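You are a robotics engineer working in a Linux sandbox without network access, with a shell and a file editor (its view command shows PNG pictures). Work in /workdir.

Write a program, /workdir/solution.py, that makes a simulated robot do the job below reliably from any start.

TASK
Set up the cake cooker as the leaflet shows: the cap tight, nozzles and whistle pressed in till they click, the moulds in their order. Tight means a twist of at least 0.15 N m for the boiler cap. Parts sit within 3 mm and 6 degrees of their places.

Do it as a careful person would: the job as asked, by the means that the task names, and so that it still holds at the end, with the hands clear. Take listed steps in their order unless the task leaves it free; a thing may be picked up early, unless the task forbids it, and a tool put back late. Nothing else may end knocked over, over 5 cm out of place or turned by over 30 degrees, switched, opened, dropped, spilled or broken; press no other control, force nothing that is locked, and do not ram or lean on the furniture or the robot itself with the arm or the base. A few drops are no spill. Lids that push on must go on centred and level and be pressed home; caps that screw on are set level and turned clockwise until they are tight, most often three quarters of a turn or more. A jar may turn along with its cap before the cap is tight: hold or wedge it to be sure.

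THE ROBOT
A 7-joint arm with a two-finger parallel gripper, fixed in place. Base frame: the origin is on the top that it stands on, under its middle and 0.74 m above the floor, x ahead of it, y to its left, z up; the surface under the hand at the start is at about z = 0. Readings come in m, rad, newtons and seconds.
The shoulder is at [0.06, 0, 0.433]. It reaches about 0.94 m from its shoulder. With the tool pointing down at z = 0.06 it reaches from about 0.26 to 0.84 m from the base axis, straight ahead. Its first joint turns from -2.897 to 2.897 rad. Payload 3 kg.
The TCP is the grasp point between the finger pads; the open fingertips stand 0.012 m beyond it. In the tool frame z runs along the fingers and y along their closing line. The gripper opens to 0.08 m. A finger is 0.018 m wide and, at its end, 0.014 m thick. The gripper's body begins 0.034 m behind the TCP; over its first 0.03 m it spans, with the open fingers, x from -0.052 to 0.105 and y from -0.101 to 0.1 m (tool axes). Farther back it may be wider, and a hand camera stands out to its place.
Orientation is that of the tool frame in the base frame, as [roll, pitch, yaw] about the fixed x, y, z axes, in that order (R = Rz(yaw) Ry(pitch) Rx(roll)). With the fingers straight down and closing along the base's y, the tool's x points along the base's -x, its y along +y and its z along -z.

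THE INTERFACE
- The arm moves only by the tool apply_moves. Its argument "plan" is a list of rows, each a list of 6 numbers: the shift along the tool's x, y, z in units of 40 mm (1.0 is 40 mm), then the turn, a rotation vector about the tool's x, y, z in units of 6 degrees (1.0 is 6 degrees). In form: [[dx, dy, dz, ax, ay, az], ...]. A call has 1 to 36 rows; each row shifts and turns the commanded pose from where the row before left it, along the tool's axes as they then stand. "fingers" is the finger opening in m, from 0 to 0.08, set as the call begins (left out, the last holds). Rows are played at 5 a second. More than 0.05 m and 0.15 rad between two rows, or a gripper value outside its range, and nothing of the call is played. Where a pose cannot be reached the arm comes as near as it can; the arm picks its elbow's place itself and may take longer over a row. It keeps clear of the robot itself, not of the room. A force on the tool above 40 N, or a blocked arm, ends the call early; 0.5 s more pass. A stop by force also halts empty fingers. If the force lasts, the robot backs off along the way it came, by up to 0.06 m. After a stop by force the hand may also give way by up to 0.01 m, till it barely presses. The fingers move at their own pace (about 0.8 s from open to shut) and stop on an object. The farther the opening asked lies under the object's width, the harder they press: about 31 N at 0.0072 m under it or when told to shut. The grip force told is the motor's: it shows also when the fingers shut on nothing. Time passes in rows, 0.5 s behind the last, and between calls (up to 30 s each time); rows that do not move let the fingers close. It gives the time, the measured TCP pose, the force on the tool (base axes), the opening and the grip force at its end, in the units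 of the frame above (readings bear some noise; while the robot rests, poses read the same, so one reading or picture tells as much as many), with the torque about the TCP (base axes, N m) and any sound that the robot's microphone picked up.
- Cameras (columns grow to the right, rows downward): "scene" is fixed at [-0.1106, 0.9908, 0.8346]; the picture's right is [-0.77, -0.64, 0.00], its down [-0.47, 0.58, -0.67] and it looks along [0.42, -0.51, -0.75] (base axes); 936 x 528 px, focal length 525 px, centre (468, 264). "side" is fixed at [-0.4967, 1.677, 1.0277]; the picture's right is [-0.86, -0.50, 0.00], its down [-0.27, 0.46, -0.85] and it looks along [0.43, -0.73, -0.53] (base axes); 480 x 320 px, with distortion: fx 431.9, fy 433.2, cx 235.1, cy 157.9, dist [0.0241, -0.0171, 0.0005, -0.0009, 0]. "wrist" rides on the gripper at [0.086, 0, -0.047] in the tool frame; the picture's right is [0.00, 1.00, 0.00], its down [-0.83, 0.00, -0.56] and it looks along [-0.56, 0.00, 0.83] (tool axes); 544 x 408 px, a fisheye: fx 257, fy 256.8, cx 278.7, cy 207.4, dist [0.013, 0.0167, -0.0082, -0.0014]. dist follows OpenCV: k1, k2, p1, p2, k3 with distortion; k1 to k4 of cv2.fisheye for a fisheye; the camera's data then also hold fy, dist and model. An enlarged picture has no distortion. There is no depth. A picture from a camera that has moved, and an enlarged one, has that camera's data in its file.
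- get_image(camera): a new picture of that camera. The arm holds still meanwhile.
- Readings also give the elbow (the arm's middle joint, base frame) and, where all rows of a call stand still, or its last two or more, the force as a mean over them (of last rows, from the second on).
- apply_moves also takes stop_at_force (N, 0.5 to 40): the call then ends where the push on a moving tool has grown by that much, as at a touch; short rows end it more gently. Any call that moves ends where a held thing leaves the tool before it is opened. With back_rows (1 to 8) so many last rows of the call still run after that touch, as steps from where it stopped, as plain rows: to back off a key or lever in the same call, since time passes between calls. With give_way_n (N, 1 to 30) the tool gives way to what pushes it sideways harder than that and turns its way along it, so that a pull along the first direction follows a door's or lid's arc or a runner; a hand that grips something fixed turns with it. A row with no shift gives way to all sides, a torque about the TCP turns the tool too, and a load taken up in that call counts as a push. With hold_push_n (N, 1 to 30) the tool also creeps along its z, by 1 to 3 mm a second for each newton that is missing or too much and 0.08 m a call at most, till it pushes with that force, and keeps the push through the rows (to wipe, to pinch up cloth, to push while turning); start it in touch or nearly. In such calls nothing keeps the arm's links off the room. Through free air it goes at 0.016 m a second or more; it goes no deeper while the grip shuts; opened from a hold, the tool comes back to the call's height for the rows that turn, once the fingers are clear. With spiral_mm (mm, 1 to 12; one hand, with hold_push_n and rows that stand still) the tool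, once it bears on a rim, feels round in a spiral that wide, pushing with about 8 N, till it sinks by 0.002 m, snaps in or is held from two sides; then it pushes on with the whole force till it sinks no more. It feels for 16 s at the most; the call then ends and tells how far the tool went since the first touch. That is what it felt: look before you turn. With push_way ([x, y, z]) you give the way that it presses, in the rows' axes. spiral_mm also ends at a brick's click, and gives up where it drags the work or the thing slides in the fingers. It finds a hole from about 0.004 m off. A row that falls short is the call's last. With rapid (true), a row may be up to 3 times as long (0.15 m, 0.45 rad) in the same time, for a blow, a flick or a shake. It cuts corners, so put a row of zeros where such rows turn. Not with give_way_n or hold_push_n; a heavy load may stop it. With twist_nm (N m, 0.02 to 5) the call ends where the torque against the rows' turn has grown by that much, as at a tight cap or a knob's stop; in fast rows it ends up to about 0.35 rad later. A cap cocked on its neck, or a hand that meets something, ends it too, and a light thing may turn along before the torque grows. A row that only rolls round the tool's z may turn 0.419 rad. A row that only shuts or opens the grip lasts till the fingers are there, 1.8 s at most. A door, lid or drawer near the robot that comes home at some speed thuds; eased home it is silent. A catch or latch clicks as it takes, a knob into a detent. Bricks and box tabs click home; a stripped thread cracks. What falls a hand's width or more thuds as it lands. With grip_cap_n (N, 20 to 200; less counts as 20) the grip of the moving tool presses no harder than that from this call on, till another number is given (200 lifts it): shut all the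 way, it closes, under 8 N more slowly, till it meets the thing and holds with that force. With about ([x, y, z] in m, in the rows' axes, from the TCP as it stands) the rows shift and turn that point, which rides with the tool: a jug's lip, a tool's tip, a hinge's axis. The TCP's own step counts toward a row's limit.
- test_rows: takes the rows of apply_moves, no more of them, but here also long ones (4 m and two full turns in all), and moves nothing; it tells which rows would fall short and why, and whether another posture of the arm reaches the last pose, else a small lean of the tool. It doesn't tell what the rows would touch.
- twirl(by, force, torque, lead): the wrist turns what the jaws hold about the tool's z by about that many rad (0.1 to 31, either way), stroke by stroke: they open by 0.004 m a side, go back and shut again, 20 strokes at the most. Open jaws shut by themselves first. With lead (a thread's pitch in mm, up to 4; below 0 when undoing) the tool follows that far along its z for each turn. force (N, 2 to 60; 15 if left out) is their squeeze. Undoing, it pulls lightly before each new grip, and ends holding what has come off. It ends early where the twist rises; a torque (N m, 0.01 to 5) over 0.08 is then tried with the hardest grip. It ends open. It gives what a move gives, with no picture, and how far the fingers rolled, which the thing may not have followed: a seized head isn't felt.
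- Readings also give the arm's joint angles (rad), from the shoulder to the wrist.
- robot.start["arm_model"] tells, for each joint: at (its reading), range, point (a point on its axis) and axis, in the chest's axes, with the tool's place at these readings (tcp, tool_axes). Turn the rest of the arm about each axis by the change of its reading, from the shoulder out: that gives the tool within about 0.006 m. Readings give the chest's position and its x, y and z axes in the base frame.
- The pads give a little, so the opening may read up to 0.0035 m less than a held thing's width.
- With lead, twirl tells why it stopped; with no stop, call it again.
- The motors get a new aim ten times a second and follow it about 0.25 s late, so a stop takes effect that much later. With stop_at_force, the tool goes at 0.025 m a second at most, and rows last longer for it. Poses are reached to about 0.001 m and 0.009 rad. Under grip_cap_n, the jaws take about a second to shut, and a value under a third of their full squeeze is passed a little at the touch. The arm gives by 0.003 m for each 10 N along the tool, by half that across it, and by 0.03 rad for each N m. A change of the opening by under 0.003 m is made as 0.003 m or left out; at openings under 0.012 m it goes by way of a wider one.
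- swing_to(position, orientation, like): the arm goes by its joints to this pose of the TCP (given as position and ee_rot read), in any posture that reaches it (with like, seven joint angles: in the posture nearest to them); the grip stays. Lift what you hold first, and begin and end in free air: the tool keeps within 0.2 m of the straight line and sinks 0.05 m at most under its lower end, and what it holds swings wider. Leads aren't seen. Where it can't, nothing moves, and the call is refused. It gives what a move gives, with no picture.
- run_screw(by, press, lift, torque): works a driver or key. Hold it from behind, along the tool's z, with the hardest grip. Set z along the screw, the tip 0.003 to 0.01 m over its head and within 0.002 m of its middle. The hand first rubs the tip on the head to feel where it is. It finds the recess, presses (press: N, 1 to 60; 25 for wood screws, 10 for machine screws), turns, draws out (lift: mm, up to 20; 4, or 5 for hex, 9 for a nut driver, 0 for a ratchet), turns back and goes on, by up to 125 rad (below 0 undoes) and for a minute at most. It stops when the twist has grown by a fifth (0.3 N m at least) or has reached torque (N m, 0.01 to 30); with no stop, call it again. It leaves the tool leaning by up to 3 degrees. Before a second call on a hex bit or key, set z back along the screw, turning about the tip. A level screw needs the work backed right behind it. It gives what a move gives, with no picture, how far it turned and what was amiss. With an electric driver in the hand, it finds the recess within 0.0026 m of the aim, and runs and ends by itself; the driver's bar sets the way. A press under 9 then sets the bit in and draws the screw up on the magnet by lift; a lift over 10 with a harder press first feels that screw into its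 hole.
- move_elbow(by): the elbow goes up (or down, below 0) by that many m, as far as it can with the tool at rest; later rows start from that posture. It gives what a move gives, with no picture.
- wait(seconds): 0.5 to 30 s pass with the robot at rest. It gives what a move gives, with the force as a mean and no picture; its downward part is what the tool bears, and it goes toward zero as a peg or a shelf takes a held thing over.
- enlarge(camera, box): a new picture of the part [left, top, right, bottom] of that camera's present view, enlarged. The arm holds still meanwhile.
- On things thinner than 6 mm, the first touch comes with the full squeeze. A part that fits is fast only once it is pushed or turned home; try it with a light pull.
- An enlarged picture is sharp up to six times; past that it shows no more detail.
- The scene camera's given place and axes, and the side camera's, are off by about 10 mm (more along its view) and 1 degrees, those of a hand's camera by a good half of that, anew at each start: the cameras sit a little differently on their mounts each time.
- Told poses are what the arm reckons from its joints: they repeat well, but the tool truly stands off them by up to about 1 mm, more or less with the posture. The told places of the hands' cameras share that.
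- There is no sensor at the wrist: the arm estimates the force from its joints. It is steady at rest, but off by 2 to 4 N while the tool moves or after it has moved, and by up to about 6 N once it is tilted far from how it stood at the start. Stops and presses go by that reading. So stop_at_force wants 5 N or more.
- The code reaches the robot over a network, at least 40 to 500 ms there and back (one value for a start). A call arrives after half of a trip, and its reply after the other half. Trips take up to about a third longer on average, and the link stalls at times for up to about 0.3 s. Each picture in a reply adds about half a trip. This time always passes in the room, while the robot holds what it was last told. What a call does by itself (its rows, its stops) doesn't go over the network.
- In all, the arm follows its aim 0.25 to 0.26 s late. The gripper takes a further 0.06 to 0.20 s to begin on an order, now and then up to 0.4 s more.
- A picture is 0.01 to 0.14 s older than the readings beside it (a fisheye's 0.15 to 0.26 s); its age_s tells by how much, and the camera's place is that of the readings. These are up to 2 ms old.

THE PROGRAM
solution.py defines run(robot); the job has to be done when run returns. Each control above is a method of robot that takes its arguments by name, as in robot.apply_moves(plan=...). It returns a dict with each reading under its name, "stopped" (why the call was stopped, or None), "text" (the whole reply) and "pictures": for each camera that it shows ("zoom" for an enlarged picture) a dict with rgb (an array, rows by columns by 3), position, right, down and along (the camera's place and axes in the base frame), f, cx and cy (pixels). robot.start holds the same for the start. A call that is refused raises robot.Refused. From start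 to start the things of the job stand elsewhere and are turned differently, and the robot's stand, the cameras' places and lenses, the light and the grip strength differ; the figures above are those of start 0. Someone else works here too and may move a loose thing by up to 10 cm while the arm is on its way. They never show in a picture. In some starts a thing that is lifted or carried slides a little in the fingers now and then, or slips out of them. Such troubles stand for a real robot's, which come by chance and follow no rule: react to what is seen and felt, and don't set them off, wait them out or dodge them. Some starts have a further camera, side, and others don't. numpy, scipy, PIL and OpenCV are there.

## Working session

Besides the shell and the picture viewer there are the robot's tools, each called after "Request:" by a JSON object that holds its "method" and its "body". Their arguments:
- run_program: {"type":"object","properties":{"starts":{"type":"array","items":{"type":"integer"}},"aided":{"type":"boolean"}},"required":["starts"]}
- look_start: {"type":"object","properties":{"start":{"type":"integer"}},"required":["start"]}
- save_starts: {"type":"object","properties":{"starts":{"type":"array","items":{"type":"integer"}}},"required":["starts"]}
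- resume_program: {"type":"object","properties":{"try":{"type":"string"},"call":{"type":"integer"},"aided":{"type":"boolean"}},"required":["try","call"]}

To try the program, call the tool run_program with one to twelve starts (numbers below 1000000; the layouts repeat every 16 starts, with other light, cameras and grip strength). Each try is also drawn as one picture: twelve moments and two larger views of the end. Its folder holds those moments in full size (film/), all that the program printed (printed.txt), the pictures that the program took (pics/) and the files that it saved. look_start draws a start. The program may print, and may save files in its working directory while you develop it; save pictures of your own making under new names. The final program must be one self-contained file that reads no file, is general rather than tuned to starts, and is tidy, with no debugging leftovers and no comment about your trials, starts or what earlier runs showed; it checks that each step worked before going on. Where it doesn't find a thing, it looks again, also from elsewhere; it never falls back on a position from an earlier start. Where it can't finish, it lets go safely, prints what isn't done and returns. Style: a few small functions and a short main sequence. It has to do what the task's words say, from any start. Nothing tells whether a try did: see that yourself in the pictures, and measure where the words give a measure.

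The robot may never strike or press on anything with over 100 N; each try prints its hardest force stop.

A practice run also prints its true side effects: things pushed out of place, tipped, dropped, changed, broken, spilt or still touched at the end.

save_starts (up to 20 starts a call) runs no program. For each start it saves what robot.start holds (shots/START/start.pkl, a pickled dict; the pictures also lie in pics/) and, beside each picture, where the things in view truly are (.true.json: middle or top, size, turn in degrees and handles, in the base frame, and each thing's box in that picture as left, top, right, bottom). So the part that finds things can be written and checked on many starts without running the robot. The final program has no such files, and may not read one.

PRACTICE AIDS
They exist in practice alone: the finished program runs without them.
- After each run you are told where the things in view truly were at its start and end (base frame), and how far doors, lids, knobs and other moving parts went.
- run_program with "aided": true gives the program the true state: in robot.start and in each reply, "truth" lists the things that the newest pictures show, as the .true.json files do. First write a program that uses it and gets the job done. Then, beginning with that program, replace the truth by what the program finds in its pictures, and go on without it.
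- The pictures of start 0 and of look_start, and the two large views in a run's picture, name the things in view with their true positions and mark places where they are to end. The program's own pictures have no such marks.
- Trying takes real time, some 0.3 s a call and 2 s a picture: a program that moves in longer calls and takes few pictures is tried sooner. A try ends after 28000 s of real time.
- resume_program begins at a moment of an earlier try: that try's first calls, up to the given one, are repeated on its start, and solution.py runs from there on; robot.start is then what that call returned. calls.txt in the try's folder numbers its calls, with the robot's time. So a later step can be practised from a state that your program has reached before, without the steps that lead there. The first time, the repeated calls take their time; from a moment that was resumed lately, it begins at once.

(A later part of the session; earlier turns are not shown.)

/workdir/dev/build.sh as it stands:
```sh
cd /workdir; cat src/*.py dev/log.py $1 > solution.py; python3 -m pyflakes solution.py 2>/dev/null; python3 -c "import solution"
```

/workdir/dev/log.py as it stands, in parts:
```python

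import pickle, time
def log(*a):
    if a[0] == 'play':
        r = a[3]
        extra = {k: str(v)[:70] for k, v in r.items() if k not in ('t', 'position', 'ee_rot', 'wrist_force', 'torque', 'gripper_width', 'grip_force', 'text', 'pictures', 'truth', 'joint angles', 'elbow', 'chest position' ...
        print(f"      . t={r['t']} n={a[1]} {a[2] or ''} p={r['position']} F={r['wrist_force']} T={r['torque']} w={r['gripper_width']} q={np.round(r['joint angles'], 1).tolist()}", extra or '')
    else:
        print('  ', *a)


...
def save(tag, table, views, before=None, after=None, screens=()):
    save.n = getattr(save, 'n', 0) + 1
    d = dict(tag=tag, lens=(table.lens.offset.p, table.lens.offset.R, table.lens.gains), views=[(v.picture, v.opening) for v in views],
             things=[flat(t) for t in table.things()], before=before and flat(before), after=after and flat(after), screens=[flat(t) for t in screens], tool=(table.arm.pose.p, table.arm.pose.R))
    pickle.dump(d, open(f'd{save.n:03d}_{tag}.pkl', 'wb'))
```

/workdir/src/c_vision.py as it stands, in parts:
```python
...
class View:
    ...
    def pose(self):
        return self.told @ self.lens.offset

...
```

Request:
{"method": "run_program", "body": {"starts": [1,2,3,4], "aided": true}}

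```text
start 1: the program ran to its end; ended at 629 s after 436 calls; force stops 0; side effects: none; picture: runs/014_start1/film.png
truly, at the start (base frame, m): cake boiler middle [0.279, 0.323, 0.05], turned -89.0 degrees; green bamboo mould middle [0.38, 0.02, 0.038], turned -90.0 degrees; mould lid middle [0.25, 0.1, 0.023], turned -90.0 degrees; pink bamboo mould middle [0.38, -0.06, 0.038], turned -90.0 degrees; mould lid middle [0.25, 0.02, 0.023], turned -90.0 degrees; yellow bamboo mould middle [0.347, 0.125, 0.038], turned 171.0 degrees; mould lid middle [0.25, -0.06, 0.023], turned -90.0 degrees; cake pusher middle [0.296, 0.671, 0.051], turned 124.0 degrees; steam nozzle middle [0.194, 0.62, 0.024], turned -167.0 degrees; steam nozzle middle [0.134, 0.711, 0.015], turned 85.0 degrees; steam nozzle middle [0.178, 0.517, 0.024], turned -158.0 degrees; boiler cap middle [0.317, 0.5, 0.018], turned 37.0 degrees; bamboo whistle middle [0.395, 0.68, 0.059], turned -90.0 degrees; nozzle board middle [0.31, 0.6, 0.013], turned -90.0 degrees
truly, at the end (base frame, m): cake boiler middle [0.279, 0.323, 0.05], turned -89.0 degrees; green bamboo mould middle [0.246, 0.397, 0.136], turned -28.0 degrees; mould lid middle [0.245, 0.397, 0.177], turned -9.0 degrees; pink bamboo mould middle [0.247, 0.323, 0.136], turned -19.0 degrees; mould lid middle [0.247, 0.322, 0.177], turned -30.0 degrees; yellow bamboo mould middle [0.249, 0.247, 0.136], turned -178.0 degrees; mould lid middle [0.249, 0.247, 0.177], turned -10.0 degrees; cake pusher middle [0.325, 0.329, 0.127], turned 134.0 degrees; steam nozzle middle [0.247, 0.322, 0.102], turned 50.0 degrees; steam nozzle middle [0.249, 0.247, 0.102], turned -47.0 degrees; steam nozzle middle [0.246, 0.397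, 0.102], turned -147.0 degrees; boiler cap middle [0.325, 0.244, 0.096], turned 12.0 degrees; bamboo whistle middle [0.324, 0.409, 0.135], turned -101.0 degrees; cake cooker leaflet middle [0.581, 0.314, 0.133], turned -89.0 degrees; nozzle board middle [0.31, 0.6, 0.013], turned -90.0 degrees; mould tray middle [0.31, 0.02, 0.007], turned -90.0 degrees
 t=602.9 n=15  p=[0.2492, 0.2476, 0.2513] F=[0.9, -0.1, -0.3] T=[0.1, 0.09, -0.26] w=0.0136 q=[-0.1, -0.1, 1.0, 2.6, 0.0, 1.1, -0.2] 
   examine lid [-0.15  0.15 -0.05] tilt 0.6 0.2 belief 0.82
   boiler [ 0.13 -0.03 -0.  ] 0.42
      . t=604.7 n=2  p=[0.2494, 0.2478, 0.2263] F=[-0.2, 1.3, -0.3] T=[-0.17, -0.01, -0.24] w=0.0136 q=[-0.1, 0.0, 1.0, 2.6, -0.1, 1.0, -0.1] 
   examine lid [-0.37 -0.03 -0.06] tilt 0.2 0.3 belief 0.74
   boiler [ 0.06  0.08 -0.  ] 0.49
      . t=606.7 n=3  p=[0.2491, 0.2469, 0.2148] F=[0.6, 1.8, 0.6] T=[-0.12, 0.1, -0.21] w=0.0136 q=[-0.1, 0.1, 1.0, 2.6, -0.2, 1.0, -0.0] 
      . t=607.9 n=3  p=[0.2499, 0.2474, 0.2138] F=[0.2, 1.4, 0.7] T=[-0.24, 0.04, -0.04] w=0.0136 q=[-0.1, 0.1, 1.0, 2.7, -0.2, 1.0, -0.0] 
      . t=609.2 n=3  p=[0.249, 0.2481, 0.2147] F=[0.9, 1.3, -0.3] T=[-0.09, 0.03, -0.17] w=0.0136 q=[-0.1, 0.1, 1.0, 2.6, -0.2, 1.0, -0.0] 
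      . t=612.0 n=12 {'stop_at_force': 7} p=[0.2489, 0.2476, 0.1981] F=[0.6, 1.6, 1.3] T=[-0.2, -0.08, -0.29] w=0.0136 q=[-0.1, 0.2, 1.0, 2.6, -0.3, 1.0, 0.1] {'stopped': 'stopped in row 11: the force on the tool changed by as much as was ask'}
   lowered [-0.4  0.1  0.8]
      . t=613.4 n=3 {'fingers': 0.0236} p=[0.2489, 0.2476, 0.1981] F=[0.6, 1.6, 0.9] T=[-0.2, -0.1, -0.28] w=0.0237 q=[-0.1, 0.2, 1.0, 2.6, -0.3, 1.0, 0.1] 
      . t=614.7 n=3  p=[0.2489, 0.2477, 0.2575] F=[0.5, 0.1, -1.1] T=[-0.18, 0.08, -0.34] w=0.0237 q=[-0.1, -0.2, 1.1, 2.6, 0.1, 1.1, -0.2] 
   examine lid [-0.18 -0.3   0.19] tilt 0.0 0.2 belief 0.86
      . t=616.6 n=3 {'fingers': 0.08} p=[0.249, 0.2475, 0.2582] F=[0.4, -0.4, -0.9] T=[-0.03, -0.05, -0.1] w=0.0799 q=[-0.1, -0.2, 1.1, 2.6, 0.1, 1.1, -0.2] 
      . t=620.1 n=13  p=[0.2596, 0.3283, 0.2953] F=[0.3, 1.7, -1.7] T=[-0.05, -0.02, -0.07] w=0.0799 q=[-0.0, -0.5, 1.1, 2.7, 0.7, 0.8, 0.8] 
      . t=624.5 n=16  p=[0.2856, 0.3047, 0.2952] F=[-0.4, 1.9, -0.5] T=[-0.33, -0.19, -0.02] w=0.0799 q=[0.3, -0.3, 0.7, 2.8, 0.4, 0.7, -1.2] 
      . t=628.8 n=16  p=[0.2934, 0.3376, 0.2952] F=[0.2, 0.6, -0.1] T=[-0.03, -0.11, -0.08] w=0.0799 q=[0.6, -0.2, 0.4, 2.7, 0.1, 0.7, -3.1] 
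   boiler [-0.38 -0.54  0.  ] 0.72
   verify pusher [-0.   0.2 -0.2] 0.2 0.78 2.59
   verify green mould [-1.9 -1.4 -4.8] 3.8 0.33 0.42
   verify pink mould [-0.1  0.4 -0.7] 0.2 0.63 0.41
   verify yellow mould [0.2 0.  0.6] 1.0 0.74 0.46
   verify lid [-0.3 -0.3  0.8] 0.5 0.92 3.0
   verify lid [-0.1 -0.4  0.9] 0.2 0.92 3.0
   verify lid [-0.2 -0.   1. ] 0.1 0.92 3.0
The cake cooker is set up.

start 2: the program ran to its end; ended at 599 s after 392 calls; force stops 0; side effects: none; picture: runs/014_start2/film.png
truly, at the start (base frame, m): cake boiler middle [0.292, 0.367, 0.05], turned -93.0 degrees; green bamboo mould middle [0.38, 0.07, 0.038], turned -90.0 degrees; mould lid middle [0.25, 0.15, 0.023], turned -90.0 degrees; pink bamboo mould middle [0.38, -0.01, 0.038], turned -90.0 degrees; mould lid middle [0.25, 0.07, 0.023], turned -90.0 degrees; yellow bamboo mould middle [0.417, 0.186, 0.038], turned -52.0 degrees; mould lid middle [0.25, -0.01, 0.023], turned -90.0 degrees; cake pusher middle [0.26, 0.707, 0.051], turned 80.0 degrees; steam nozzle middle [0.184, 0.802, 0.018], turned 175.0 degrees; steam nozzle middle [0.168, 0.682, 0.024], turned -180.0 degrees; steam nozzle middle [0.239, 0.622, 0.024], turned 70.0 degrees; boiler cap middle [0.291, 0.546, 0.018], turned -94.0 degrees; bamboo whistle middle [0.395, 0.73, 0.059], turned -90.0 degrees
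truly, at the end (base frame, m): cake boiler middle [0.292, 0.367, 0.05], turned -93.0 degrees; green bamboo mould middle [0.38, 0.07, 0.038], turned -90.0 degrees; mould lid middle [0.25, 0.15, 0.023], turned -90.0 degrees; pink bamboo mould middle [0.38, -0.01, 0.038], turned -90.0 degrees; mould lid middle [0.25, 0.07, 0.023], turned -90.0 degrees; yellow bamboo mould middle [0.417, 0.186, 0.038], turned -52.0 degrees; mould lid middle [0.25, -0.01, 0.023], turned -90.0 degrees; cake pusher middle [0.338, 0.369, 0.127], turned 59.0 degrees; steam nozzle middle [0.184, 0.802, 0.018], turned 175.0 degrees; steam nozzle middle [0.26, 0.369, 0.102], turned 111.0 degrees; steam nozzle middle [0.264, 0.444, 0.102], turned 72.0 degrees; boiler cap middle [0.331, 0.285, 0.096], turned -103.0 degrees; bamboo whistle middle [0.343, 0.449, 0.135], turned -89.0 degrees; mould tray middle [0.31, 0.07, 0.007], turned -90.0 degrees
n=9  p=[0.2879, 0.2774, 0.2939] F=[2.8, -0.6, 2.1] T=[0.04, 0.27, -0.08] w=0.08 q=[0.1, -0.5, 0.9, 2.8, 0.6, 0.8, 0.8] 
      . t=555.5 n=16  p=[0.3148, 0.2549, 0.2949] F=[1.1, 0.6, 0.9] T=[-0.02, 0.27, 0.03] w=0.08 q=[0.4, -0.4, 0.5, 2.8, 0.2, 0.7, -1.1] 
      . t=559.6 n=16  p=[0.3224, 0.2817, 0.2955] F=[0.4, 0.1, 1.3] T=[0.14, 0.0, -0.07] w=0.08 q=[0.7, -0.3, 0.2, 2.7, 0.1, 0.6, -3.0] 
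   boiler [0.56 0.36 0.  ] 0.54
   verify pusher [ 1.5 -1.4  1.7] 1.7 0.53 2.6
   LACKING ['nozzle']
      . t=563.3 n=3 {'fingers': 0.08} p=[0.3224, 0.2817, 0.2954] F=[0.6, -0.1, 1.4] T=[0.15, 0.02, -0.09] w=0.08 q=[0.7, -0.3, 0.2, 2.7, 0.1, 0.6, -3.0] 
      . t=565.5 n=7  p=[0.2711, 0.2921, 0.2961] F=[1.6, 0.3, 1.1] T=[0.25, 0.08, -0.04] w=0.08 q=[0.7, 0.1, 0.2, 2.4, -0.0, 1.4, -3.0] 
      . t=569.9 n=17  p=[0.3193, 0.2498, 0.2949] F=[2.4, 0.7, 2.1] T=[0.26, 0.0, -0.07] w=0.08 q=[0.7, 0.2, 0.1, 2.2, -0.1, 1.6, -1.3] 
      . t=575.3 n=22  p=[0.1849, 0.3379, 0.2956] F=[3.4, 0.7, 1.1] T=[0.13, 0.2, -0.09] w=0.08 q=[1.0, 0.2, 0.1, 2.3, 0.1, 1.5, 1.7] 
   boiler [0. 0. 0.] 0.02
   verify pusher [0. 0. 0.] 0.0 0.0 0.0
   found lid [0.2495 0.0692 0.0224] 0 0.48
   LACKING ['nozzle', 'lid']
      . t=579.7 n=3 {'fingers': 0.08} p=[0.1851, 0.338, 0.2957] F=[3.5, 1.1, 1.3] T=[0.11, 0.2, -0.09] w=0.08 q=[1.0, 0.2, 0.1, 2.3, 0.1, 1.5, 1.7] 
      . t=583.5 n=15  p=[0.389, -0.1453, 0.2945] F=[0.9, 0.7, 1.8] T=[-0.1, -0.01, 0.11] w=0.08 q=[0.3, -0.2, -0.7, 2.6, -0.1, 1.0, 1.5] 
      . t=588.7 n=21  p=[0.3688, -0.1862, 0.2957] F=[2.8, -0.7, 1.6] T=[0.04, 0.28, 0.07] w=0.08 q=[0.5, -0.3, -1.0, 2.6, -0.3, 1.1, -0.8] 
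      . t=593.0 n=17  p=[0.3765, -0.1714, 0.2952] F=[2.1, -0.2, 1.4] T=[0.03, 0.09, 0.06] w=0.08 q=[0.7, -0.7, -1.3, 2.6, -0.7, 1.1, -2.4] 
   boiler [-0.05  1.45  0.  ] 0.47
   verify pusher [0. 0. 0.] 0.0 0.0 0.0
   found lid [ 0.2498 -0.0087  0.0222] 0 0.61
   LACKING ['nozzle']
   TROUBLE can't find a nozzle [ 0.376 -0.171  0.295] t 593.0
Gave up: can't find a nozzle. Not done: nozzle, green mould, pink mould, yellow mould, lid, lid, lid
      . t=596.1 n=1  p=[0.3765, -0.1715, 0.2952] F=[1.9, -0.2, 1.3] T=[0.02, 0.09, 0.06] w=0.08 q=[0.7, -0.7, -1.3, 2.6, -0.7, 1.1, -2.4] 
      . t=597.3 n=3 {'fingers': 0.08} p=[0.3765, -0.1715, 0.2952] F=[2.0, -0.3, 1.1] T=[0.04, 0.1, 0.06] w=0.08 q=[0.7, -0.7, -1.3, 2.6, -0.7, 1.1, -2.4] 
      . t=598.5 n=3  p=[0.3767, -0.1709, 0.3559] F=[1.3, -0.5, 2.9] T=[0.04, -0.03, -0.08] w=0.08 q=[0.7, -0.8, -1.1, 2.6, -0.6, 1.3, -2.4]

start 3: the program ran to its end; ended at 1091 s after 757 calls; force stops 0; side effects: none; picture: runs/014_start3/film.png
truly, at the start (base frame, m): cake boiler middle [0.27, 0.31, 0.05], turned -90.0 degrees; green bamboo mould middle [0.38, 0.02, 0.038], turned -90.0 degrees; mould lid middle [0.25, 0.1, 0.023], turned -90.0 degrees; pink bamboo mould middle [0.38, -0.06, 0.038], turned -90.0 degrees; mould lid middle [0.25, 0.02, 0.023], turned -90.0 degrees; yellow bamboo mould middle [0.408, 0.31, 0.034], turned 114.0 degrees; mould lid middle [0.25, -0.06, 0.023], turned -90.0 degrees; cake pusher middle [0.392, 0.737, 0.051], turned 38.0 degrees; steam nozzle middle [0.21, 0.473, 0.024], turned -1.0 degrees; steam nozzle middle [0.127, 0.694, 0.015], turned 134.0 degrees; steam nozzle middle [0.192, 0.547, 0.024], turned 51.0 degrees; boiler cap middle [0.413, 0.389, 0.009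], turned -58.0 degrees; bamboo whistle middle [0.395, 0.68, 0.059], turned -90.0 degrees; cake cooker leaflet middle [0.578, 0.336, 0.133], turned -91.0 degrees; mould tray middle [0.31, 0.02, 0.007], turned -90.0 degrees
truly, at the end (base frame, m): cake boiler middle [0.271, 0.308, 0.05], turned -90.0 degrees; green bamboo mould middle [0.38, 0.02, 0.038], turned -90.0 degrees; mould lid middle [0.25, 0.1, 0.023], turned -90.0 degrees; pink bamboo mould middle [0.38, -0.06, 0.038], turned -90.0 degrees; mould lid middle [0.25, 0.02, 0.023], turned -90.0 degrees; yellow bamboo mould middle [0.408, 0.31, 0.034], turned 114.0 degrees; mould lid middle [0.25, -0.06, 0.023], turned -90.0 degrees; cake pusher middle [0.317, 0.314, 0.127], turned -20.0 degrees; steam nozzle middle [0.239, 0.309, 0.102], turned 19.0 degrees; steam nozzle middle [0.065, 0.63, 0.019], turned 166.0 degrees; steam nozzle middle [0.239, 0.383, 0.102], turned 23.0 degrees; boiler cap middle [0.315, 0.229, 0.096], turned -14.0 degrees; bamboo whistle middle [0.317, 0.394, 0.135], turned -100.0 degrees; nozzle board middle [0.31, 0.6, 0.013], turned -90.0 degrees
061.2 n=3 {'fingers': 0.08} p=[0.0799, 0.6278, 0.3557] F=[1.9, -2.4, -1.8] T=[0.3, 0.31, -0.18] w=0.0799 q=[0.4, 1.0, 1.5, 1.8, -1.1, 1.4, -2.4] 
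      . t=1062.7 n=3  p=[0.0843, 0.6468, 0.2951] F=[1.6, -2.7, -0.7] T=[0.04, 0.27, -0.24] w=0.0799 q=[0.5, 1.1, 1.4, 1.7, -1.1, 1.3, -2.4] 
      . t=1066.9 n=16  p=[0.0958, 0.6139, 0.2955] F=[0.3, -1.5, -1.4] T=[0.1, 0.24, -0.13] w=0.0799 q=[0.5, 0.8, 1.2, 1.9, -0.9, 1.1, -0.3] 
      . t=1071.2 n=16  p=[0.0613, 0.6214, 0.295] F=[1.7, -1.8, -1.8] T=[0.24, 0.25, -0.17] w=0.0799 q=[0.7, 0.6, 1.0, 1.9, -0.6, 0.9, 1.6] 
   boiler [ 1.1  -0.66 -0.  ] 0.54
   verify pusher [ 0.3 -0.3 -0.4] 0.8 0.68 0.15
   STEP nozzle t 1071.2 cpu 105
   TROUBLE no grip on the nozzle fits [0.061 0.621 0.295] t 1071.2
      . t=1073.1 n=1  p=[0.0613, 0.6214, 0.2949] F=[1.5, -1.5, -1.8] T=[0.17, 0.26, -0.16] w=0.0799 q=[0.7, 0.6, 1.0, 1.9, -0.6, 0.9, 1.6] 
      . t=1074.3 n=3 {'fingers': 0.08} p=[0.0613, 0.6214, 0.2949] F=[1.7, -1.7, -1.8] T=[0.19, 0.28, -0.16] w=0.0799 q=[0.7, 0.6, 1.0, 1.9, -0.6, 0.9, 1.6] 
      . t=1075.5 n=3  p=[0.0613, 0.6212, 0.3554] F=[2.4, -2.5, -0.5] T=[-0.03, 0.26, -0.35] w=0.0799 q=[0.7, 0.5, 1.0, 1.9, -0.5, 1.0, 1.6] 
      . t=1076.8 n=3 {'fingers': 0.08} p=[0.0612, 0.6212, 0.3552] F=[2.4, -2.5, -0.7] T=[-0.02, 0.26, -0.35] w=0.0799 q=[0.7, 0.5, 1.0, 1.9, -0.5, 1.0, 1.6] 
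      . t=1078.2 n=3  p=[0.0418, 0.6144, 0.2952] F=[2.4, -1.0, 0.0] T=[0.14, 0.25, -0.04] w=0.0799 q=[0.7, 0.6, 1.0, 1.9, -0.6, 1.0, 1.6] 
      . t=1082.5 n=16  p=[0.0777, 0.6081, 0.2956] F=[0.2, -0.8, -1.6] T=[0.07, -0.03, -0.2] w=0.0799 q=[0.5, 0.8, 1.3, 1.9, -0.9, 1.1, -0.3] 
      . t=1086.7 n=16  p=[0.0641, 0.6416, 0.2958] F=[-0.4, -3.2, -0.3] T=[0.27, -0.02, 0.03] w=0.0799 q=[0.5, 1.1, 1.4, 1.8, -1.1, 1.3, -2.4] 
   boiler [-1.08  0.65  0.  ] 0.52
   verify pusher [ 0. -0. -0.] 0.0 0.54 0.1
   STEP nozzle t 1086.7 cpu 106
   TROUBLE no grip on the nozzle fits [0.064 0.642 0.296] t 1086.7
Gave up: no grip on the nozzle fits. Not done: nozzle, green mould, pink mould, yellow mould, lid, lid, lid
      . t=1088.6 n=1  p=[0.0642, 0.6416, 0.2958] F=[-0.4, -3.3, -0.3] T=[0.28, -0.01, 0.03] w=0.0799 q=[0.5, 1.1, 1.4, 1.8, -1.1, 1.3, -2.4] 
      . t=1089.8 n=3 {'fingers': 0.08} p=[0.0642, 0.6416, 0.2958] F=[-0.5, -3.2, -0.4] T=[0.28, -0.02, 0.03] w=0.0799 q=[0.5, 1.1, 1.4, 1.8, -1.1, 1.3, -2.4] 
      . t=1091.1 n=3  p=[0.0644, 0.6415, 0.3561] F=[-1.2, -1.2, -1.9] T=[0.11, -0.24, -0.16] w=0.0799 q=[0.5, 1.1, 1.5, 1.7, -1.1, 1.4, -2.4]

start 4: the program ran to its end; ended at 638 s after 458 calls; force stops 0; side effects: none; picture: runs/014_start4/film.png
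truly, at the start (base frame, m): cake boiler middle [0.279, 0.298, 0.05], turned -90.0 degrees; green bamboo mould middle [0.38, 0.02, 0.038], turned -90.0 degrees; mould lid middle [0.25, 0.1, 0.023], turned -90.0 degrees; pink bamboo mould middle [0.38, -0.06, 0.038], turned -90.0 degrees; mould lid middle [0.25, 0.02, 0.023], turned -90.0 degrees; yellow bamboo mould middle [0.388, 0.109, 0.038], turned -95.0 degrees; mould lid middle [0.25, -0.06, 0.023], turned -90.0 degrees; cake pusher middle [0.413, 0.694, 0.051], turned 21.0 degrees; steam nozzle middle [0.234, 0.704, 0.024], turned -57.0 degrees; steam nozzle middle [0.171, 0.508, 0.024], turned -22.0 degrees; steam nozzle middle [0.117, 0.641, 0.015], turned -72.0 degrees; boiler cap middle [0.289, 0.48, 0.018], turned -127.0 degrees; bamboo whistle middle [0.372, 0.687, 0.059], turned -89.0 degrees; cake cooker leaflet middle [0.579, 0.288, 0.133], turned -89.0 degrees
truly, at the end (base frame, m): cake boiler middle [0.279, 0.299, 0.05], turned -90.0 degrees; green bamboo mould middle [0.246, 0.375, 0.136], turned -23.0 degrees; mould lid middle [0.247, 0.374, 0.177], turned -30.0 degrees; pink bamboo mould middle [0.246, 0.299, 0.136], turned 30.0 degrees; mould lid middle [0.247, 0.298, 0.177], turned -19.0 degrees; yellow bamboo mould middle [0.247, 0.225, 0.136], turned -26.0 degrees; mould lid middle [0.247, 0.224, 0.177], turned -10.0 degrees; cake pusher middle [0.325, 0.303, 0.127], turned 15.0 degrees; steam nozzle middle [0.247, 0.224, 0.102], turned 112.0 degrees; steam nozzle middle [0.247, 0.374, 0.102], turned 106.0 degrees; steam nozzle middle [0.247, 0.299, 0.102], turned -161.0 degrees; boiler cap middle [0.323, 0.219, 0.096], turned -169.0 degrees; bamboo whistle middle [0.325, 0.384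, 0.135], turned -50.0 degrees; cake cooker leaflet middle [0.579, 0.288, 0.133], turned -89.0 degrees; nozzle board middle [0.288, 0.606, 0.013], turned -89.0 degrees; mould tray middle [0.31, 0.02, 0.007], turned -90.0 degrees
     . t=613.2 n=11  p=[0.2466, 0.2247, 0.251] F=[0.4, -1.0, -1.0] T=[0.0, -0.1, -0.05] w=0.0138 q=[0.7, -0.1, 0.2, 2.7, -0.1, 1.1, -0.1] 
   examine lid [-0.24 -0.6   1.2 ] tilt 0.5 0.4 belief 0.77
   boiler [ 0.49  0.23 -0.  ] 0.42
      . t=614.7 n=2  p=[0.2487, 0.2255, 0.2249] F=[-1.2, -0.3, 0.8] T=[0.13, -0.31, 0.16] w=0.0138 q=[0.7, -0.0, 0.2, 2.7, -0.1, 1.0, -0.1] 
   examine lid [ 0.06  0.13 -0.25] tilt 0.2 0.3 belief 0.77
   boiler [-0.11  0.1  -0.  ] 0.43
      . t=616.4 n=3  p=[0.2483, 0.2254, 0.2139] F=[-1.4, 0.2, 0.9] T=[0.1, -0.36, 0.15] w=0.0138 q=[0.7, -0.0, 0.2, 2.7, -0.1, 1.0, -0.1] 
      . t=617.6 n=3  p=[0.2484, 0.2253, 0.2139] F=[-0.5, 0.8, 1.2] T=[-0.01, -0.28, 0.15] w=0.0138 q=[0.7, -0.0, 0.2, 2.7, -0.1, 1.0, -0.1] 
      . t=618.8 n=3  p=[0.2478, 0.2266, 0.2125] F=[-0.9, -0.7, 0.4] T=[0.14, -0.27, 0.11] w=0.0138 q=[0.7, 0.0, 0.2, 2.7, -0.1, 1.0, -0.1] 
      . t=621.4 n=11 {'stop_at_force': 7} p=[0.2481, 0.2257, 0.1977] F=[-0.2, 1.4, 1.9] T=[-0.16, -0.15, 0.22] w=0.0138 q=[0.7, 0.0, 0.2, 2.7, -0.1, 0.9, -0.1] {'stopped': 'stopped in row 11: the force on the tool changed by as much as was ask'}
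   lowered [-0.   0.   1.2]
      . t=622.8 n=3 {'fingers': 0.0238} p=[0.2481, 0.2257, 0.1976] F=[-0.2, 1.5, 1.2] T=[-0.22, -0.12, 0.21] w=0.0237 q=[0.7, 0.0, 0.2, 2.7, -0.1, 0.9, -0.1] 
      . t=624.0 n=3  p=[0.248, 0.2252, 0.2576] F=[-1.2, 0.1, -0.4] T=[-0.03, -0.1, 0.01] w=0.0237 q=[0.7, -0.1, 0.2, 2.7, -0.1, 1.1, -0.1] 
   examine lid [ 0.3  -0.15  0.52] tilt 0.0 0.2 belief 0.89
      . t=626.0 n=3 {'fingers': 0.08} p=[0.2481, 0.2252, 0.2574] F=[-1.1, 0.2, -0.4] T=[-0.03, -0.08, 0.03] w=0.0796 q=[0.7, -0.1, 0.2, 2.7, -0.1, 1.1, -0.1] 
      . t=629.4 n=13  p=[0.2605, 0.3051, 0.2957] F=[-0.3, -1.5, 1.1] T=[0.05, -0.27, 0.09] w=0.0796 q=[0.6, -0.3, 0.4, 2.8, 0.2, 0.7, 1.1] 
      . t=633.5 n=16  p=[0.2846, 0.281, 0.2955] F=[-0.9, -1.2, 0.3] T=[-0.14, 0.0, 0.1] w=0.0796 q=[0.9, -0.3, -0.0, 2.8, -0.0, 0.7, -0.9] 
      . t=637.5 n=16  p=[0.2938, 0.3128, 0.2951] F=[-0.7, -0.4, 1.6] T=[-0.04, -0.14, 0.25] w=0.0796 q=[1.2, -0.3, -0.3, 2.7, -0.1, 0.6, -2.9] 
   boiler [-0.8  -0.36  0.  ] 0.64
   verify pusher [-0.3 -0.4  0.1] 0.4 0.78 2.57
   verify green mould [-1.4 -0.1 -4.3] 2.6 0.33 0.42
   verify pink mould [-0.9 -0.1 -0.6] 0.3 0.58 0.45
   verify yellow mould [ 2.   0.8 -1.2] 2.8 0.53 0.47
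   verify lid [0.1 0.4 1.2] 0.1 0.9 3.0
   verify lid [ 0.2 -0.3  1. ] 0.4 0.91 3.0
   verify lid [0.5 0.3 0.9] 0.3 0.92 3.0
The cake cooker is set up.
```

```bash
cd /workdir && python3 - <<'EOF'
s=open('dev/log.py').read()
s=s.replace("import pickle, time\n","import pickle, time\n_LOG = None\ndef say(*a):\n    global _LOG\n    _LOG = _LOG or open('log.txt', 'w')\n    print(*a, file=_LOG, flush=True)\n")
s=s.replace("        print(f\"      . t=","        say(f\"      . t=").replace("        print('  ', *a)","        say('  ', *a)\n        if a[0] == 'TROUBLE': print(*a)")
s=s.replace("tool=(table.arm.pose.p, table.arm.pose.R))","tool=(table.arm.pose.p, table.arm.pose.R), truth=getattr(table.arm, 'truth', None))\n    say('   dump', save.n, tag)")
open('dev/log.py','w').write(s)
EOF
grep -v '^      \. ' runs/014_start2/printed.txt | grep -v -E "verify|boiler \[" | cut -c1-170 | head -90
```

```text
   leaflet [0.4751 0.3468 0.    ] -88.6 0.63
   board [0.2511 0.649  0.    ] -21.1 0.22
   tray [ 0.3086  0.0691 -0.    ] 90.6 0.58
   leaflet [0.4746 0.3476 0.    ] -88.5 0.62
   board [ 0.3035  0.6504 -0.    ] -89.4 0.44
   tray [ 0.307   0.0699 -0.    ] 90.5 0.6
   lens [3.9 0.6 9.6] [ 0.28 -0.36  0.33] [0.2911 0.3674 0.    ]
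   found pink mould [ 0.3811 -0.0095  0.0401] 0 0.78
   found lid [ 0.2519 -0.0101  0.0243] 0 0.74
   found lid [0.251  0.0694 0.0237] 0 0.69
   found whistle [0.3943 0.7294 0.0603] 0 0.69
   found yellow mould [0.4163 0.1868 0.0385] 0 0.68
   found nozzle [0.239  0.6214 0.0246] 35 0.67
   found green mould [0.3794 0.0705 0.0383] 0 0.64
   found pusher [0.2602 0.7066 0.0522] 0 0.61
   found cap [0.2909 0.5456 0.0194] 0 0.58
   found lid [0.2499 0.15   0.0224] 0 0.57
   LACKING ['nozzle', 'nozzle']
   STEP cap t 97.4 cpu 30
   plan cap 0.3 [ 1.17  0.59  0.03 -0.04  0.35 -0.11] [ 0.81  0.39  0.11 -0.1   0.33 -0.3 ] best 0.3
   examine cap [ 1.08  1.88 -1.84] tilt 0.0 0.0 belief 0.83
   examine cap [ 0.8  -0.66  0.29] tilt 0.4 1.2 belief 0.8
   examine cap [-0.15  0.06 -0.25] tilt 0.3 0.2 belief 0.81
   lowered [-0.2 -0.  -0.6]
   stroke 0.0 [ 0.81  0.39  0.1   0.   -0.   -2.86] [ 0.81  0.39  0.1   0.   -0.   -1.28]
   stroke False 90 0.25 0 [-0.13, 0.13, 0.0] 32.5 None
   stroke False 90 0.5 0 [0.06, 0.14, -0.06] 32.1 None
   stroke False 90 0.75 0 [-0.08, 0.15, 0.01] 31.7 None
   stroke False 90 1.0 0 [-0.02, 0.23, 0.02] 31.9 None
   stroke False 90 1.25 0 [0.09, -0.06, 0.04] 31.8 None
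   stroke False 90 1.5 0 [0.12, 0.07, -0.03] 32.1 None
   stroke False 90 1.75 0 [0.01, 0.06, -0.04] 32.0 None
   stroke False 90 2.0 0 [0.0, 0.05, 0.27] 31.4 None
   stroke True 3 2.01 1 [0.0, 0.11, -0.23] 32.3 stopped in row 2: the torque grew by the amount asked; the commanded pose is now the measured one
   stroke True 2 2.01 2 [0.12, 0.11, -0.01] 31.4 stopped in row 3: the torque grew by the amount asked; the commanded pose is now the measured one
   found nozzle [0.1673 0.6822 0.0219] 0 0.68
   LACKING ['nozzle']
   STEP whistle t 284.1 cpu 35
   plan whistle 0.32 [ 1.14  0.8   0.1   0.04 -0.35 -0.12] [ 1.01  0.53  0.17  0.09 -0.34 -0.27] best 0.32
   examine whistle [ 1.93  0.43 -2.59] tilt 0.0 0.0 belief 0.85
   examine whistle [1.2  0.36 0.54] tilt 0.6 1.0 belief 0.68
   examine whistle [-0.06 -0.14 -0.19] tilt 0.2 0.2 belief 0.68
   lowered [0.  0.5 0.8]
   pressed [ 0.   0.4 -0.5] snap
   examine whistle [-0.42  0.35 -0.37] tilt 0.0 0.2 belief 0.85
   STEP pusher t 322.6 cpu 36
   plan pusher 0.04 [ 1.29  0.73  0.09  0.   -0.   -0.17] [ 0.92  0.46  0.16  0.   -0.   -0.18] best 0.04
   examine pusher [ 0.72  0.2  -2.25] tilt 0.0 0.0 belief 0.83
   examine pusher [ 0.79  0.47 -0.07] tilt 0.4 0.4 belief 0.68
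   examine pusher [-0.32 -0.3  -0.18] tilt 0.4 0.6 belief 0.71
   lowered [-0.4 -0.7 -1. ]
   examine pusher [-0.21 -0.57 -0.9 ] tilt 0.0 0.4 belief 0.81
   STEP nozzle t 358.1 cpu 38
   plan nozzle 0.58 [ 1.28  0.64  0.04  0.14 -0.24 -0.92] [ 1.14  0.49  0.12 -0.3   0.18 -1.02] best 0.58
   examine nozzle [-0.23  1.3  -1.39] tilt 35.1 35.7 belief 0.94
   examine nozzle [ 1.07  0.46 -0.41] tilt 0.3 0.4 belief 0.85
   examine nozzle [ 0.37 -0.07  0.7 ] tilt 0.2 0.3 belief 0.84
   lowered [ 0.4 -0.3  6.9]
   pressed [ 0.2  0.1 -0.8] snap
   examine nozzle [ 0.34 -0.44  0.19] tilt 0.0 1.1 belief 0.88
   STEP nozzle t 389.9 cpu 39
   plan nozzle 0.04 [ 1.41  0.69  0.04 -0.    0.   -0.56] [ 1.07  0.42  0.12  0.   -0.    0.32] best 0.04
   examine nozzle [1.29 0.41 0.88] tilt 0.0 0.0 belief 0.86
   examine nozzle [0.34 0.19 0.24] tilt 0.1 0.2 belief 0.74
   examine nozzle [-0.15 -0.22  0.09] tilt 0.2 0.1 belief 0.73
   lowered [ 0.3 -0.2  5.2]
   pressed [ 0.2  0.5 -0.5] snap
   examine nozzle [ 0.29  0.26 -0.45] tilt 0.0 0.6 belief 0.78
   STEP nozzle t 421.9 cpu 40
   LACKING ['nozzle']
   LACKING ['nozzle']
   LACKING ['nozzle']
   LACKING ['nozzle']
   LACKING ['nozzle']
   LACKING ['nozzle']
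   LACKING ['nozzle']
   LACKING ['nozzle']
   LACKING ['nozzle']
   found lid [0.2495 0.0692 0.0224] 0 0.48
   LACKING ['nozzle', 'lid']
   found lid [ 0.2498 -0.0087  0.0222] 0 0.61
   LACKING ['nozzle']
   TROUBLE can't find a nozzle [ 0.376 -0.171  0.295] t 593.0
Gave up: can't find a nozzle. Not done: nozzle, green mould, pink mould, yellow mould, lid, lid, lid
```

```bash
cd /workdir && grep -v '^      \. ' runs/014_start3/printed.txt | grep -v -E "verify|boiler \[" | cut -c1-220 | head -90 | tail -72
```

```text
   examine cap [-0.08  0.5  -1.47] tilt 0.0 0.0 belief 0.82
   examine cap [ 0.04 -0.66 -0.67] tilt 0.9 3.3 belief 0.77
   examine cap [-0.37 -0.07 -0.09] tilt 0.1 0.2 belief 0.73
   lowered [-0.2  0.2  2.9]
   stroke 0.0 [ 0.74  0.34  0.1   0.   -0.   -2.93] [ 0.74  0.34  0.1   0.   -0.   -1.36]
   stroke False 90 0.25 0 [0.04, 0.34, 0.06] 44.2 None
   stroke False 90 0.5 0 [0.07, 0.24, 0.04] 43.5 None
   stroke False 90 0.75 0 [0.09, 0.22, 0.02] 44.1 None
   stroke False 90 1.0 0 [-0.22, 0.29, -0.11] 43.5 None
   stroke True 74 1.21 1 [-0.03, -0.05, 0.08] 43.9 stopped in row 16: the torque grew by the amount asked; the commanded pose is now the measured one
   stroke False 90 1.46 0 [0.22, 0.13, -0.02] 44.0 None
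   stroke False 89 1.7 0 [0.25, -0.01, -0.02] 43.7 None
   stroke False 90 1.95 0 [-0.14, -0.06, 0.04] 44.3 None
   stroke True 11 1.98 1 [0.07, 0.09, -0.32] 43.9 stopped in row 3: the torque grew by the amount asked; the commanded pose is now the measured one
   stroke True 1 1.99 2 [0.09, 0.17, -0.44] 43.3 stopped in row 3: the torque grew by the amount asked; the commanded pose is now the measured one
   found nozzle [0.1294 0.6778 0.0178] 123 0.61
   LACKING ['pusher']
   STEP whistle t 250.9 cpu 19
   plan whistle 0.05 [ 1.11  0.76  0.1   0.03 -0.17 -0.17] [ 0.99  0.47  0.17  0.02 -0.17 -0.11] best 0.05
   examine whistle [-0.88  0.32  1.26] tilt 0.0 0.0 belief 0.85
   examine whistle [ 0.82  0.46 -0.25] tilt 0.3 0.2 belief 0.76
   examine whistle [-0.41 -0.36 -0.15] tilt 0.4 0.4 belief 0.71
   lowered [-0.2  0.4  2.5]
   pressed [-0.3 -0.2  0.8] snap
   examine whistle [ 0.12 -0.25  0.41] tilt 0.0 0.5 belief 0.83
   STEP pusher t 288.2 cpu 20
   found pusher [0.3917 0.7383 0.0517] 0 0.7
   found nozzle [0.1252 0.6946 0.0146] 0 0.62
   plan pusher 0.42 [ 1.15  0.81  0.09 -0.01 -0.35 -3.12] [ 0.88  0.4   0.17 -0.16 -0.31 -2.67] best 0.42
   examine pusher [-1.29 -1.3   0.75] tilt 0.0 0.0 belief 0.82
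   examine pusher [ 0.37 -0.41 -0.39] tilt 0.4 0.5 belief 0.83
   examine pusher [ 0.02 -0.27 -0.2 ] tilt 0.2 0.2 belief 0.8
   lowered [ 0.1 -0.3  1.1]
   examine pusher [0.18 0.24 1.  ] tilt 0.0 0.4 belief 0.76
   STEP nozzle t 334.5 cpu 23
   plan nozzle 0.07 [ 1.27  0.5   0.04 -0.13  0.11 -0.88] [ 1.13  0.42  0.12 -0.16  0.06 -1.19] best 0.07
   examine nozzle [1.41 1.31 0.57] tilt 0.0 0.0 belief 0.89
   examine nozzle [-0.38 -0.11  0.79] tilt 0.3 0.5 belief 0.82
   examine nozzle [ 0.5  -0.45 -0.08] tilt 0.2 0.2 belief 0.82
   TROUBLE the boiler isn't where it was [0.239 0.383 0.145] t 356.8
   found nozzle [0.1303 0.6821 0.0192] 120 0.73
   STEP nozzle t 384.8 cpu 27
   plan nozzle 0.08 [ 1.34  0.56  0.04 -0.1   0.14 -0.64] [ 1.14  0.42  0.12 -0.16  0.06 -1.19] best 0.08
   examine nozzle [-0.16  2.17  2.72] tilt 0.0 0.0 belief 0.92
   TROUBLE stopped in row 4: the held thing left the tool; the commanded pose is now the measured one [0.191 0.549 0.071] t 407.3
   found nozzle [0.2101 0.4725 0.0247] 0 0.77
   found nozzle [0.1917 0.5465 0.0248] 0 0.53
   STEP nozzle t 428.7 cpu 32
   plan nozzle 0.07 [ 1.26  0.5   0.04 -0.14  0.11 -0.89] [ 1.13  0.42  0.12 -0.16  0.06 -1.19] best 0.07
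   examine nozzle [0.16 1.28 0.67] tilt 0.0 0.0 belief 0.89
   examine nozzle [-0.21  0.1   0.53] tilt 0.8 0.9 belief 0.79
   examine nozzle [ 0.09 -0.07  0.06] tilt 0.3 0.2 belief 0.78
   TROUBLE the boiler isn't where it was [0.239 0.384 0.144] t 456.8
   found nozzle [0.1286 0.684  0.0184] 118 0.73
   STEP nozzle t 483.8 cpu 36
   plan nozzle 0.05 [ 1.33  0.56  0.04 -0.17 -0.05  1.27] [ 1.14  0.42  0.12 -0.17 -0.05  1.25] best 0.05
   examine nozzle [0.3  0.2  0.04] tilt 0.0 0.0 belief 0.92
   examine nozzle [0.68 0.46 0.18] tilt 0.5 0.4 belief 0.69
   examine nozzle [ 0.21 -0.03  0.32] tilt 0.3 0.3 belief 0.69
   TROUBLE the boiler isn't where it was [0.238 0.384 0.145] t 507.4
   found nozzle [0.1913 0.5475 0.0226] 0 0.55
   STEP nozzle t 532.3 cpu 40
   plan nozzle 0.05 [ 1.34  0.56  0.04 -0.17 -0.05  1.27] [ 1.14  0.42  0.12 -0.17 -0.05  1.25] best 0.05
   examine nozzle [0.23 0.26 3.27] tilt 0.0 0.0 belief 0.9
   examine nozzle [0.71 0.17 0.41] tilt 0.4 0.1 belief 0.66
   examine nozzle [ 0.23 -0.45 -0.1 ] tilt 0.0 0.2 belief 0.71
   TROUBLE the boiler isn't where it was [0.237 0.385 0.146] t 563.1
   found nozzle [0.1911 0.5456 0.0225] 0 0.52
   STEP nozzle t 588.2 cpu 45
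   plan nozzle 0.05 [ 1.34  0.56  0.04 -0.16  0.07 -1.17] [ 1.14  0.42  0.12 -0.16  0.06 -1.19] best 0.05
   examine nozzle [0.12 2.58 3.53] tilt 0.0 0.0 belief 0.91
   plan nozzle 0.02 [1.34 0.56 0.04 0.   0.   0.54] [ 1.14  0.42  0.12  0.   -0.    0.9 ] best 0.02
```

```bash
cd /workdir && python3 - <<'EOF'
import json,glob
for s in range(16):
    seen={}
    for g in glob.glob(f'shots/{s}/pics/*.true.json'):
        for t in json.load(open(g))['things']:
            if t['name'] in('steam nozzle','cake pusher','boiler cap','bamboo whistle'): seen[tuple(t['centre'])]=t
    print(s,[(t['name'][-6:],t['centre'],t['tilt']) for t in seen.values() if t['tilt']>0 or t['foot_top_z'][0]<0.005])
EOF
grep -v '^      \. ' runs/014_start3/printed.txt | grep -v -E "verify|boiler \[" | cut -c1-220 | sed -n '1,18p;91,130p'; grep -A3 -B1 "twist_nm" runs/014_start3/printed.txt | grep -E "twist|fingers" | sed -E 's/p=\[[^]]*\] //; s/q=.*//' | head -30
```

```text
0 []
1 [('nozzle', [0.194, 0.62, 0.024], 35), ('nozzle', [0.134, 0.711, 0.015], 0)]
2 [('nozzle', [0.184, 0.802, 0.018], 49), ('nozzle', [0.239, 0.622, 0.024], 35)]
3 [('nozzle', [0.127, 0.694, 0.015], 0), ('er cap', [0.413, 0.389, 0.009], 0)]
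4 [('nozzle', [0.234, 0.704, 0.024], 35), ('nozzle', [0.171, 0.508, 0.024], 35), ('nozzle', [0.117, 0.641, 0.015], 0)]
5 [('nozzle', [0.213, 0.575, 0.024], 35), ('nozzle', [0.126, 0.695, 0.015], 0), ('er cap', [0.422, 0.41, 0.009], 0)]
6 [('nozzle', [0.125, 0.404, 0.015], 0), ('er cap', [0.41, 0.279, 0.009], 0)]
7 [('pusher', [0.503, 0.7, 0.01], 84), ('nozzle', [0.19, 0.533, 0.024], 35)]
8 [('nozzle', [0.122, 0.582, 0.015], 0), ('nozzle', [0.197, 0.651, 0.024], 35), ('nozzle', [0.124, 0.647, 0.015], 0)]
9 [('pusher', [0.503, 0.64, 0.01], 84), ('nozzle', [0.156, 0.75, 0.015], 0)]
10 [('nozzle', [0.133, 0.54, 0.015], 0)]
11 [('nozzle', [0.251, 0.686, 0.024], 35), ('er cap', [0.428, 0.261, 0.009], 0)]
12 [('nozzle', [0.491, 0.298, 0.015], 35), ('nozzle', [0.553, 0.225, 0.024], 35)]
13 [('nozzle', [0.172, 0.517, 0.024], 35), ('er cap', [0.392, 0.379, 0.009], 0)]
14 [('nozzle', [0.152, 0.607, 0.015], 0), ('nozzle', [0.194, 0.487, 0.024], 35)]
15 [('nozzle', [0.128, 0.676, 0.015], 0)]
   leaflet [0.4822 0.3353 0.    ] -91.6 0.52
   board [ 0.3132  0.5968 -0.    ] -90.3 0.54
   tray [ 0.3086  0.0176 -0.    ] 89.7 0.68
   lens [-3.3  0.5 -6.2] [ 0.04  0.27 -0.35] [0.2694 0.3091 0.    ]
   found lid [ 0.2498 -0.061   0.0238] 0 0.84
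   found lid [0.2492 0.0985 0.0234] 0 0.83
   found lid [0.2493 0.0189 0.0231] 0 0.82
   found pink mould [ 0.3799 -0.0603  0.0388] 0 0.8
   found cap [0.4116 0.388  0.0082] 0 0.79
   found whistle [0.3948 0.6805 0.0597] 0 0.79
   found green mould [0.3797 0.0195 0.0385] 0 0.78
   found nozzle [0.1253 0.695  0.0141] 0 0.78
   found nozzle [0.2088 0.4722 0.024 ] 0 0.74
   found nozzle [0.1908 0.5466 0.0233] 0 0.72
   found yellow mould [0.4073 0.309  0.0335] 0 0.65
   LACKING ['pusher']
   STEP cap t 54.5 cpu 14
   plan cap 1.13 [0.83 0.52 0.02 0.14 0.32 0.43] [ 0.74  0.34  0.11 -0.13  0.33 -0.37] best 1.13
   examine nozzle [ 0.41  0.16 -0.37] tilt 0.0 0.0 belief 0.81
   examine nozzle [0.26 0.12 0.65] tilt 0.3 0.4 belief 0.71
   examine nozzle [-0.29 -0.3   0.15] tilt 0.4 0.2 belief 0.74
   lowered [-0.7  0.9  7.7]
   pressed [-0.7  1.1  2. ] snap
   examine nozzle [-0.75  0.64  2.02] tilt 0.0 0.3 belief 0.77
   STEP nozzle t 634.2 cpu 46
   TROUBLE no grip on the nozzle fits [0.238 0.384 0.176] t 634.2
   STEP nozzle t 651.2 cpu 47
   TROUBLE no grip on the nozzle fits [0.25  0.402 0.294] t 651.2
   STEP nozzle t 666.9 cpu 49
   TROUBLE no grip on the nozzle fits [0.23  0.403 0.296] t 666.9
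   STEP nozzle t 682.7 cpu 51
   TROUBLE no grip on the nozzle fits [0.241 0.421 0.296] t 682.7
   STEP nozzle t 698.5 cpu 52
   TROUBLE no grip on the nozzle fits [0.221 0.422 0.296] t 698.5
   STEP nozzle t 714.4 cpu 54
   TROUBLE no grip on the nozzle fits [0.23  0.44  0.295] t 714.4
   STEP nozzle t 730.2 cpu 55
   TROUBLE no grip on the nozzle fits [0.21  0.44  0.296] t 730.2
   found nozzle [0.4032 0.3173 0.0147] 180 0.47
   STEP nozzle t 746.1 cpu 58
   TROUBLE no grip on the nozzle fits [0.221 0.458 0.295] t 746.1
   found nozzle [0.1251 0.6955 0.0133] 0 0.76
   found nozzle [0.2105 0.4718 0.0239] 0 0.58
   STEP nozzle t 764.6 cpu 61
   plan nozzle 0.62 [ 1.26  0.5   0.04 -0.31  0.17 -1.07] [ 1.05  0.36  0.12 -0.35 -0.02 -1.63] best 0.62
   examine nozzle [0.32 1.77 0.83] tilt 0.0 0.0 belief 0.89
   examine nozzle [ 0.5  -0.54  0.78] tilt 0.5 0.4 belief 0.76
   examine nozzle [-0.34  0.01 -0.09] tilt 0.3 0.2 belief 0.78
   lowered [-0.1 -0.5 11.1]
   pressed [ 0.3 -0.2  1.6] snap
   examine nozzle [ 0.23 -0.88  2.07] tilt 0.0 0.5 belief 0.86
   STEP nozzle t 800.1 cpu 62
   plan nozzle 0.12 [ 1.48  0.7   0.03  0.17 -0.   -1.55] [ 0.92  0.29  0.12  0.11  0.14 -2.46] best 0.12
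   examine nozzle [ 2.06 -2.18  2.62] tilt 0.0 0.0 belief 0.83
   TROUBLE stopped in row 7: the held thing left the tool; the commanded pose is now the measured one [0.23  0.496 0.167] t 821.0
   LACKING ['nozzle']
   STEP nozzle t 837.8 cpu 66
   LACKING ['nozzle']
      . t=105.6 n=3 {'fingers': 0.0} F=[-0.9, 1.4, 0.2] T=[-0.17, 0.07, -0.13] w=0.0355 
      . t=111.9 n=18 {'twist_nm': 0.27} F=[2.5, -1.1, -0.2] T=[0.04, 0.34, 0.06] w=0.0355 
      . t=113.3 n=3 {'fingers': 0.0468} F=[2.9, -0.9, -0.3] T=[0.02, 0.36, 0.05] w=0.0466 
      . t=120.6 n=3 {'fingers': 0.0} F=[1.4, 0.6, -1.4] T=[-0.12, 0.3, -0.12] w=0.0358 
      . t=126.8 n=18 {'twist_nm': 0.27} F=[-0.9, -3.0, 0.1] T=[0.07, 0.24, 0.04] w=0.0358 
      . t=128.6 n=3 {'fingers': 0.0468} F=[2.2, -1.7, -0.7] T=[0.07, 0.23, 0.02] w=0.0468 
      . t=137.2 n=3 {'fingers': 0.0} F=[1.6, 0.1, 0.2] T=[-0.11, 0.13, -0.01] w=0.0358 
      . t=141.4 n=18 {'twist_nm': 0.27} F=[-2.7, 0.6, 0.7] T=[0.09, 0.22, 0.02] w=0.0358 
      . t=143.7 n=3 {'fingers': 0.0468} F=[1.3, -0.8, 0.5] T=[0.02, 0.26, 0.08] w=0.0468 
      . t=153.0 n=3 {'fingers': 0.0} F=[-1.0, 0.1, -0.9] T=[0.08, 0.0, 0.0] w=0.0358 
      . t=157.2 n=18 {'twist_nm': 0.27} F=[-0.3, -1.0, -6.5] T=[-0.22, 0.29, -0.11] w=0.0358 
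      . t=159.8 n=3 {'fingers': 0.0468} F=[1.3, 0.1, 0.1] T=[-0.19, 0.18, -0.03] w=0.0468 
      . t=165.9 n=3 {'fingers': 0.0} F=[0.5, -0.5, -1.5] T=[0.01, 0.12, -0.11] w=0.0358 
      . t=172.0 n=18 {'twist_nm': 0.27} F=[-0.4, 0.0, -0.4] T=[-0.03, -0.05, 0.08] w=0.0358 
      . t=173.4 n=3 {'fingers': 0.0468} F=[-0.3, -0.2, -0.4] T=[-0.03, -0.04, 0.09] w=0.0468 
      . t=178.9 n=3 {'fingers': 0.0} F=[4.0, -1.1, -2.2] T=[-0.04, 0.46, -0.01] w=0.036 
      . t=187.5 n=54 {'twist_nm': 0.27} F=[2.5, -2.2, -0.6] T=[0.11, 0.33, 0.0] w=0.036 
      . t=192.1 n=54 {'twist_nm': 0.27} F=[0.8, -1.5, -5.4] T=[0.22, 0.13, -0.02] w=0.036 
      . t=194.7 n=3 {'fingers': 0.0468} F=[1.1, -1.1, -0.2] T=[0.14, 0.19, -0.11] w=0.047 
      . t=201.8 n=3 {'fingers': 0.0} F=[1.7, -0.1, -0.4] T=[0.08, 0.34, -0.02] w=0.036 
      . t=206.4 n=18 {'twist_nm': 0.27} F=[-1.9, 1.1, 0.7] T=[0.25, -0.01, -0.02] w=0.036 
      . t=207.9 n=3 {'fingers': 0.0468} F=[-0.7, -1.8, -0.2] T=[0.16, -0.01, -0.06] w=0.047 
      . t=216.2 n=3 {'fingers': 0.0} F=[1.4, -2.9, 1.5] T=[0.0, -0.03, 0.01] w=0.036 
      . t=220.5 n=18 {'twist_nm': 0.27} F=[2.3, -3.1, -0.7] T=[-0.14, -0.06, 0.04] w=0.036 
      . t=222.0 n=3 {'fingers': 0.0468} F=[1.2, 0.6, -1.8] T=[-0.1, 0.06, -0.14] w=0.047 
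      . t=228.2 n=3 {'fingers': 0.0} F=[-0.4, -1.0, -0.9] T=[0.16, 0.12, -0.05] w=0.036 
      . t=229.6 n=18 {'twist_nm': 0.27} F=[0.7, -0.9, -1.0] T=[0.07, 0.09, -0.32] w=0.036 
      . t=231.2 n=3 {'fingers': 0.0468} F=[0.9, -1.2, -0.8] T=[0.08, 0.09, -0.13] w=0.047 
      . t=235.3 n=3 {'fingers': 0.0} F=[0.7, -1.5, 1.3] T=[-0.04, 0.04, -0.04] w=0.0358 
      . t=236.3 n=54 {'twist_nm': 0.27} F=[0.9, -1.0, 1.2] T=[0.09, 0.17, -0.44] w=0.0358 
```

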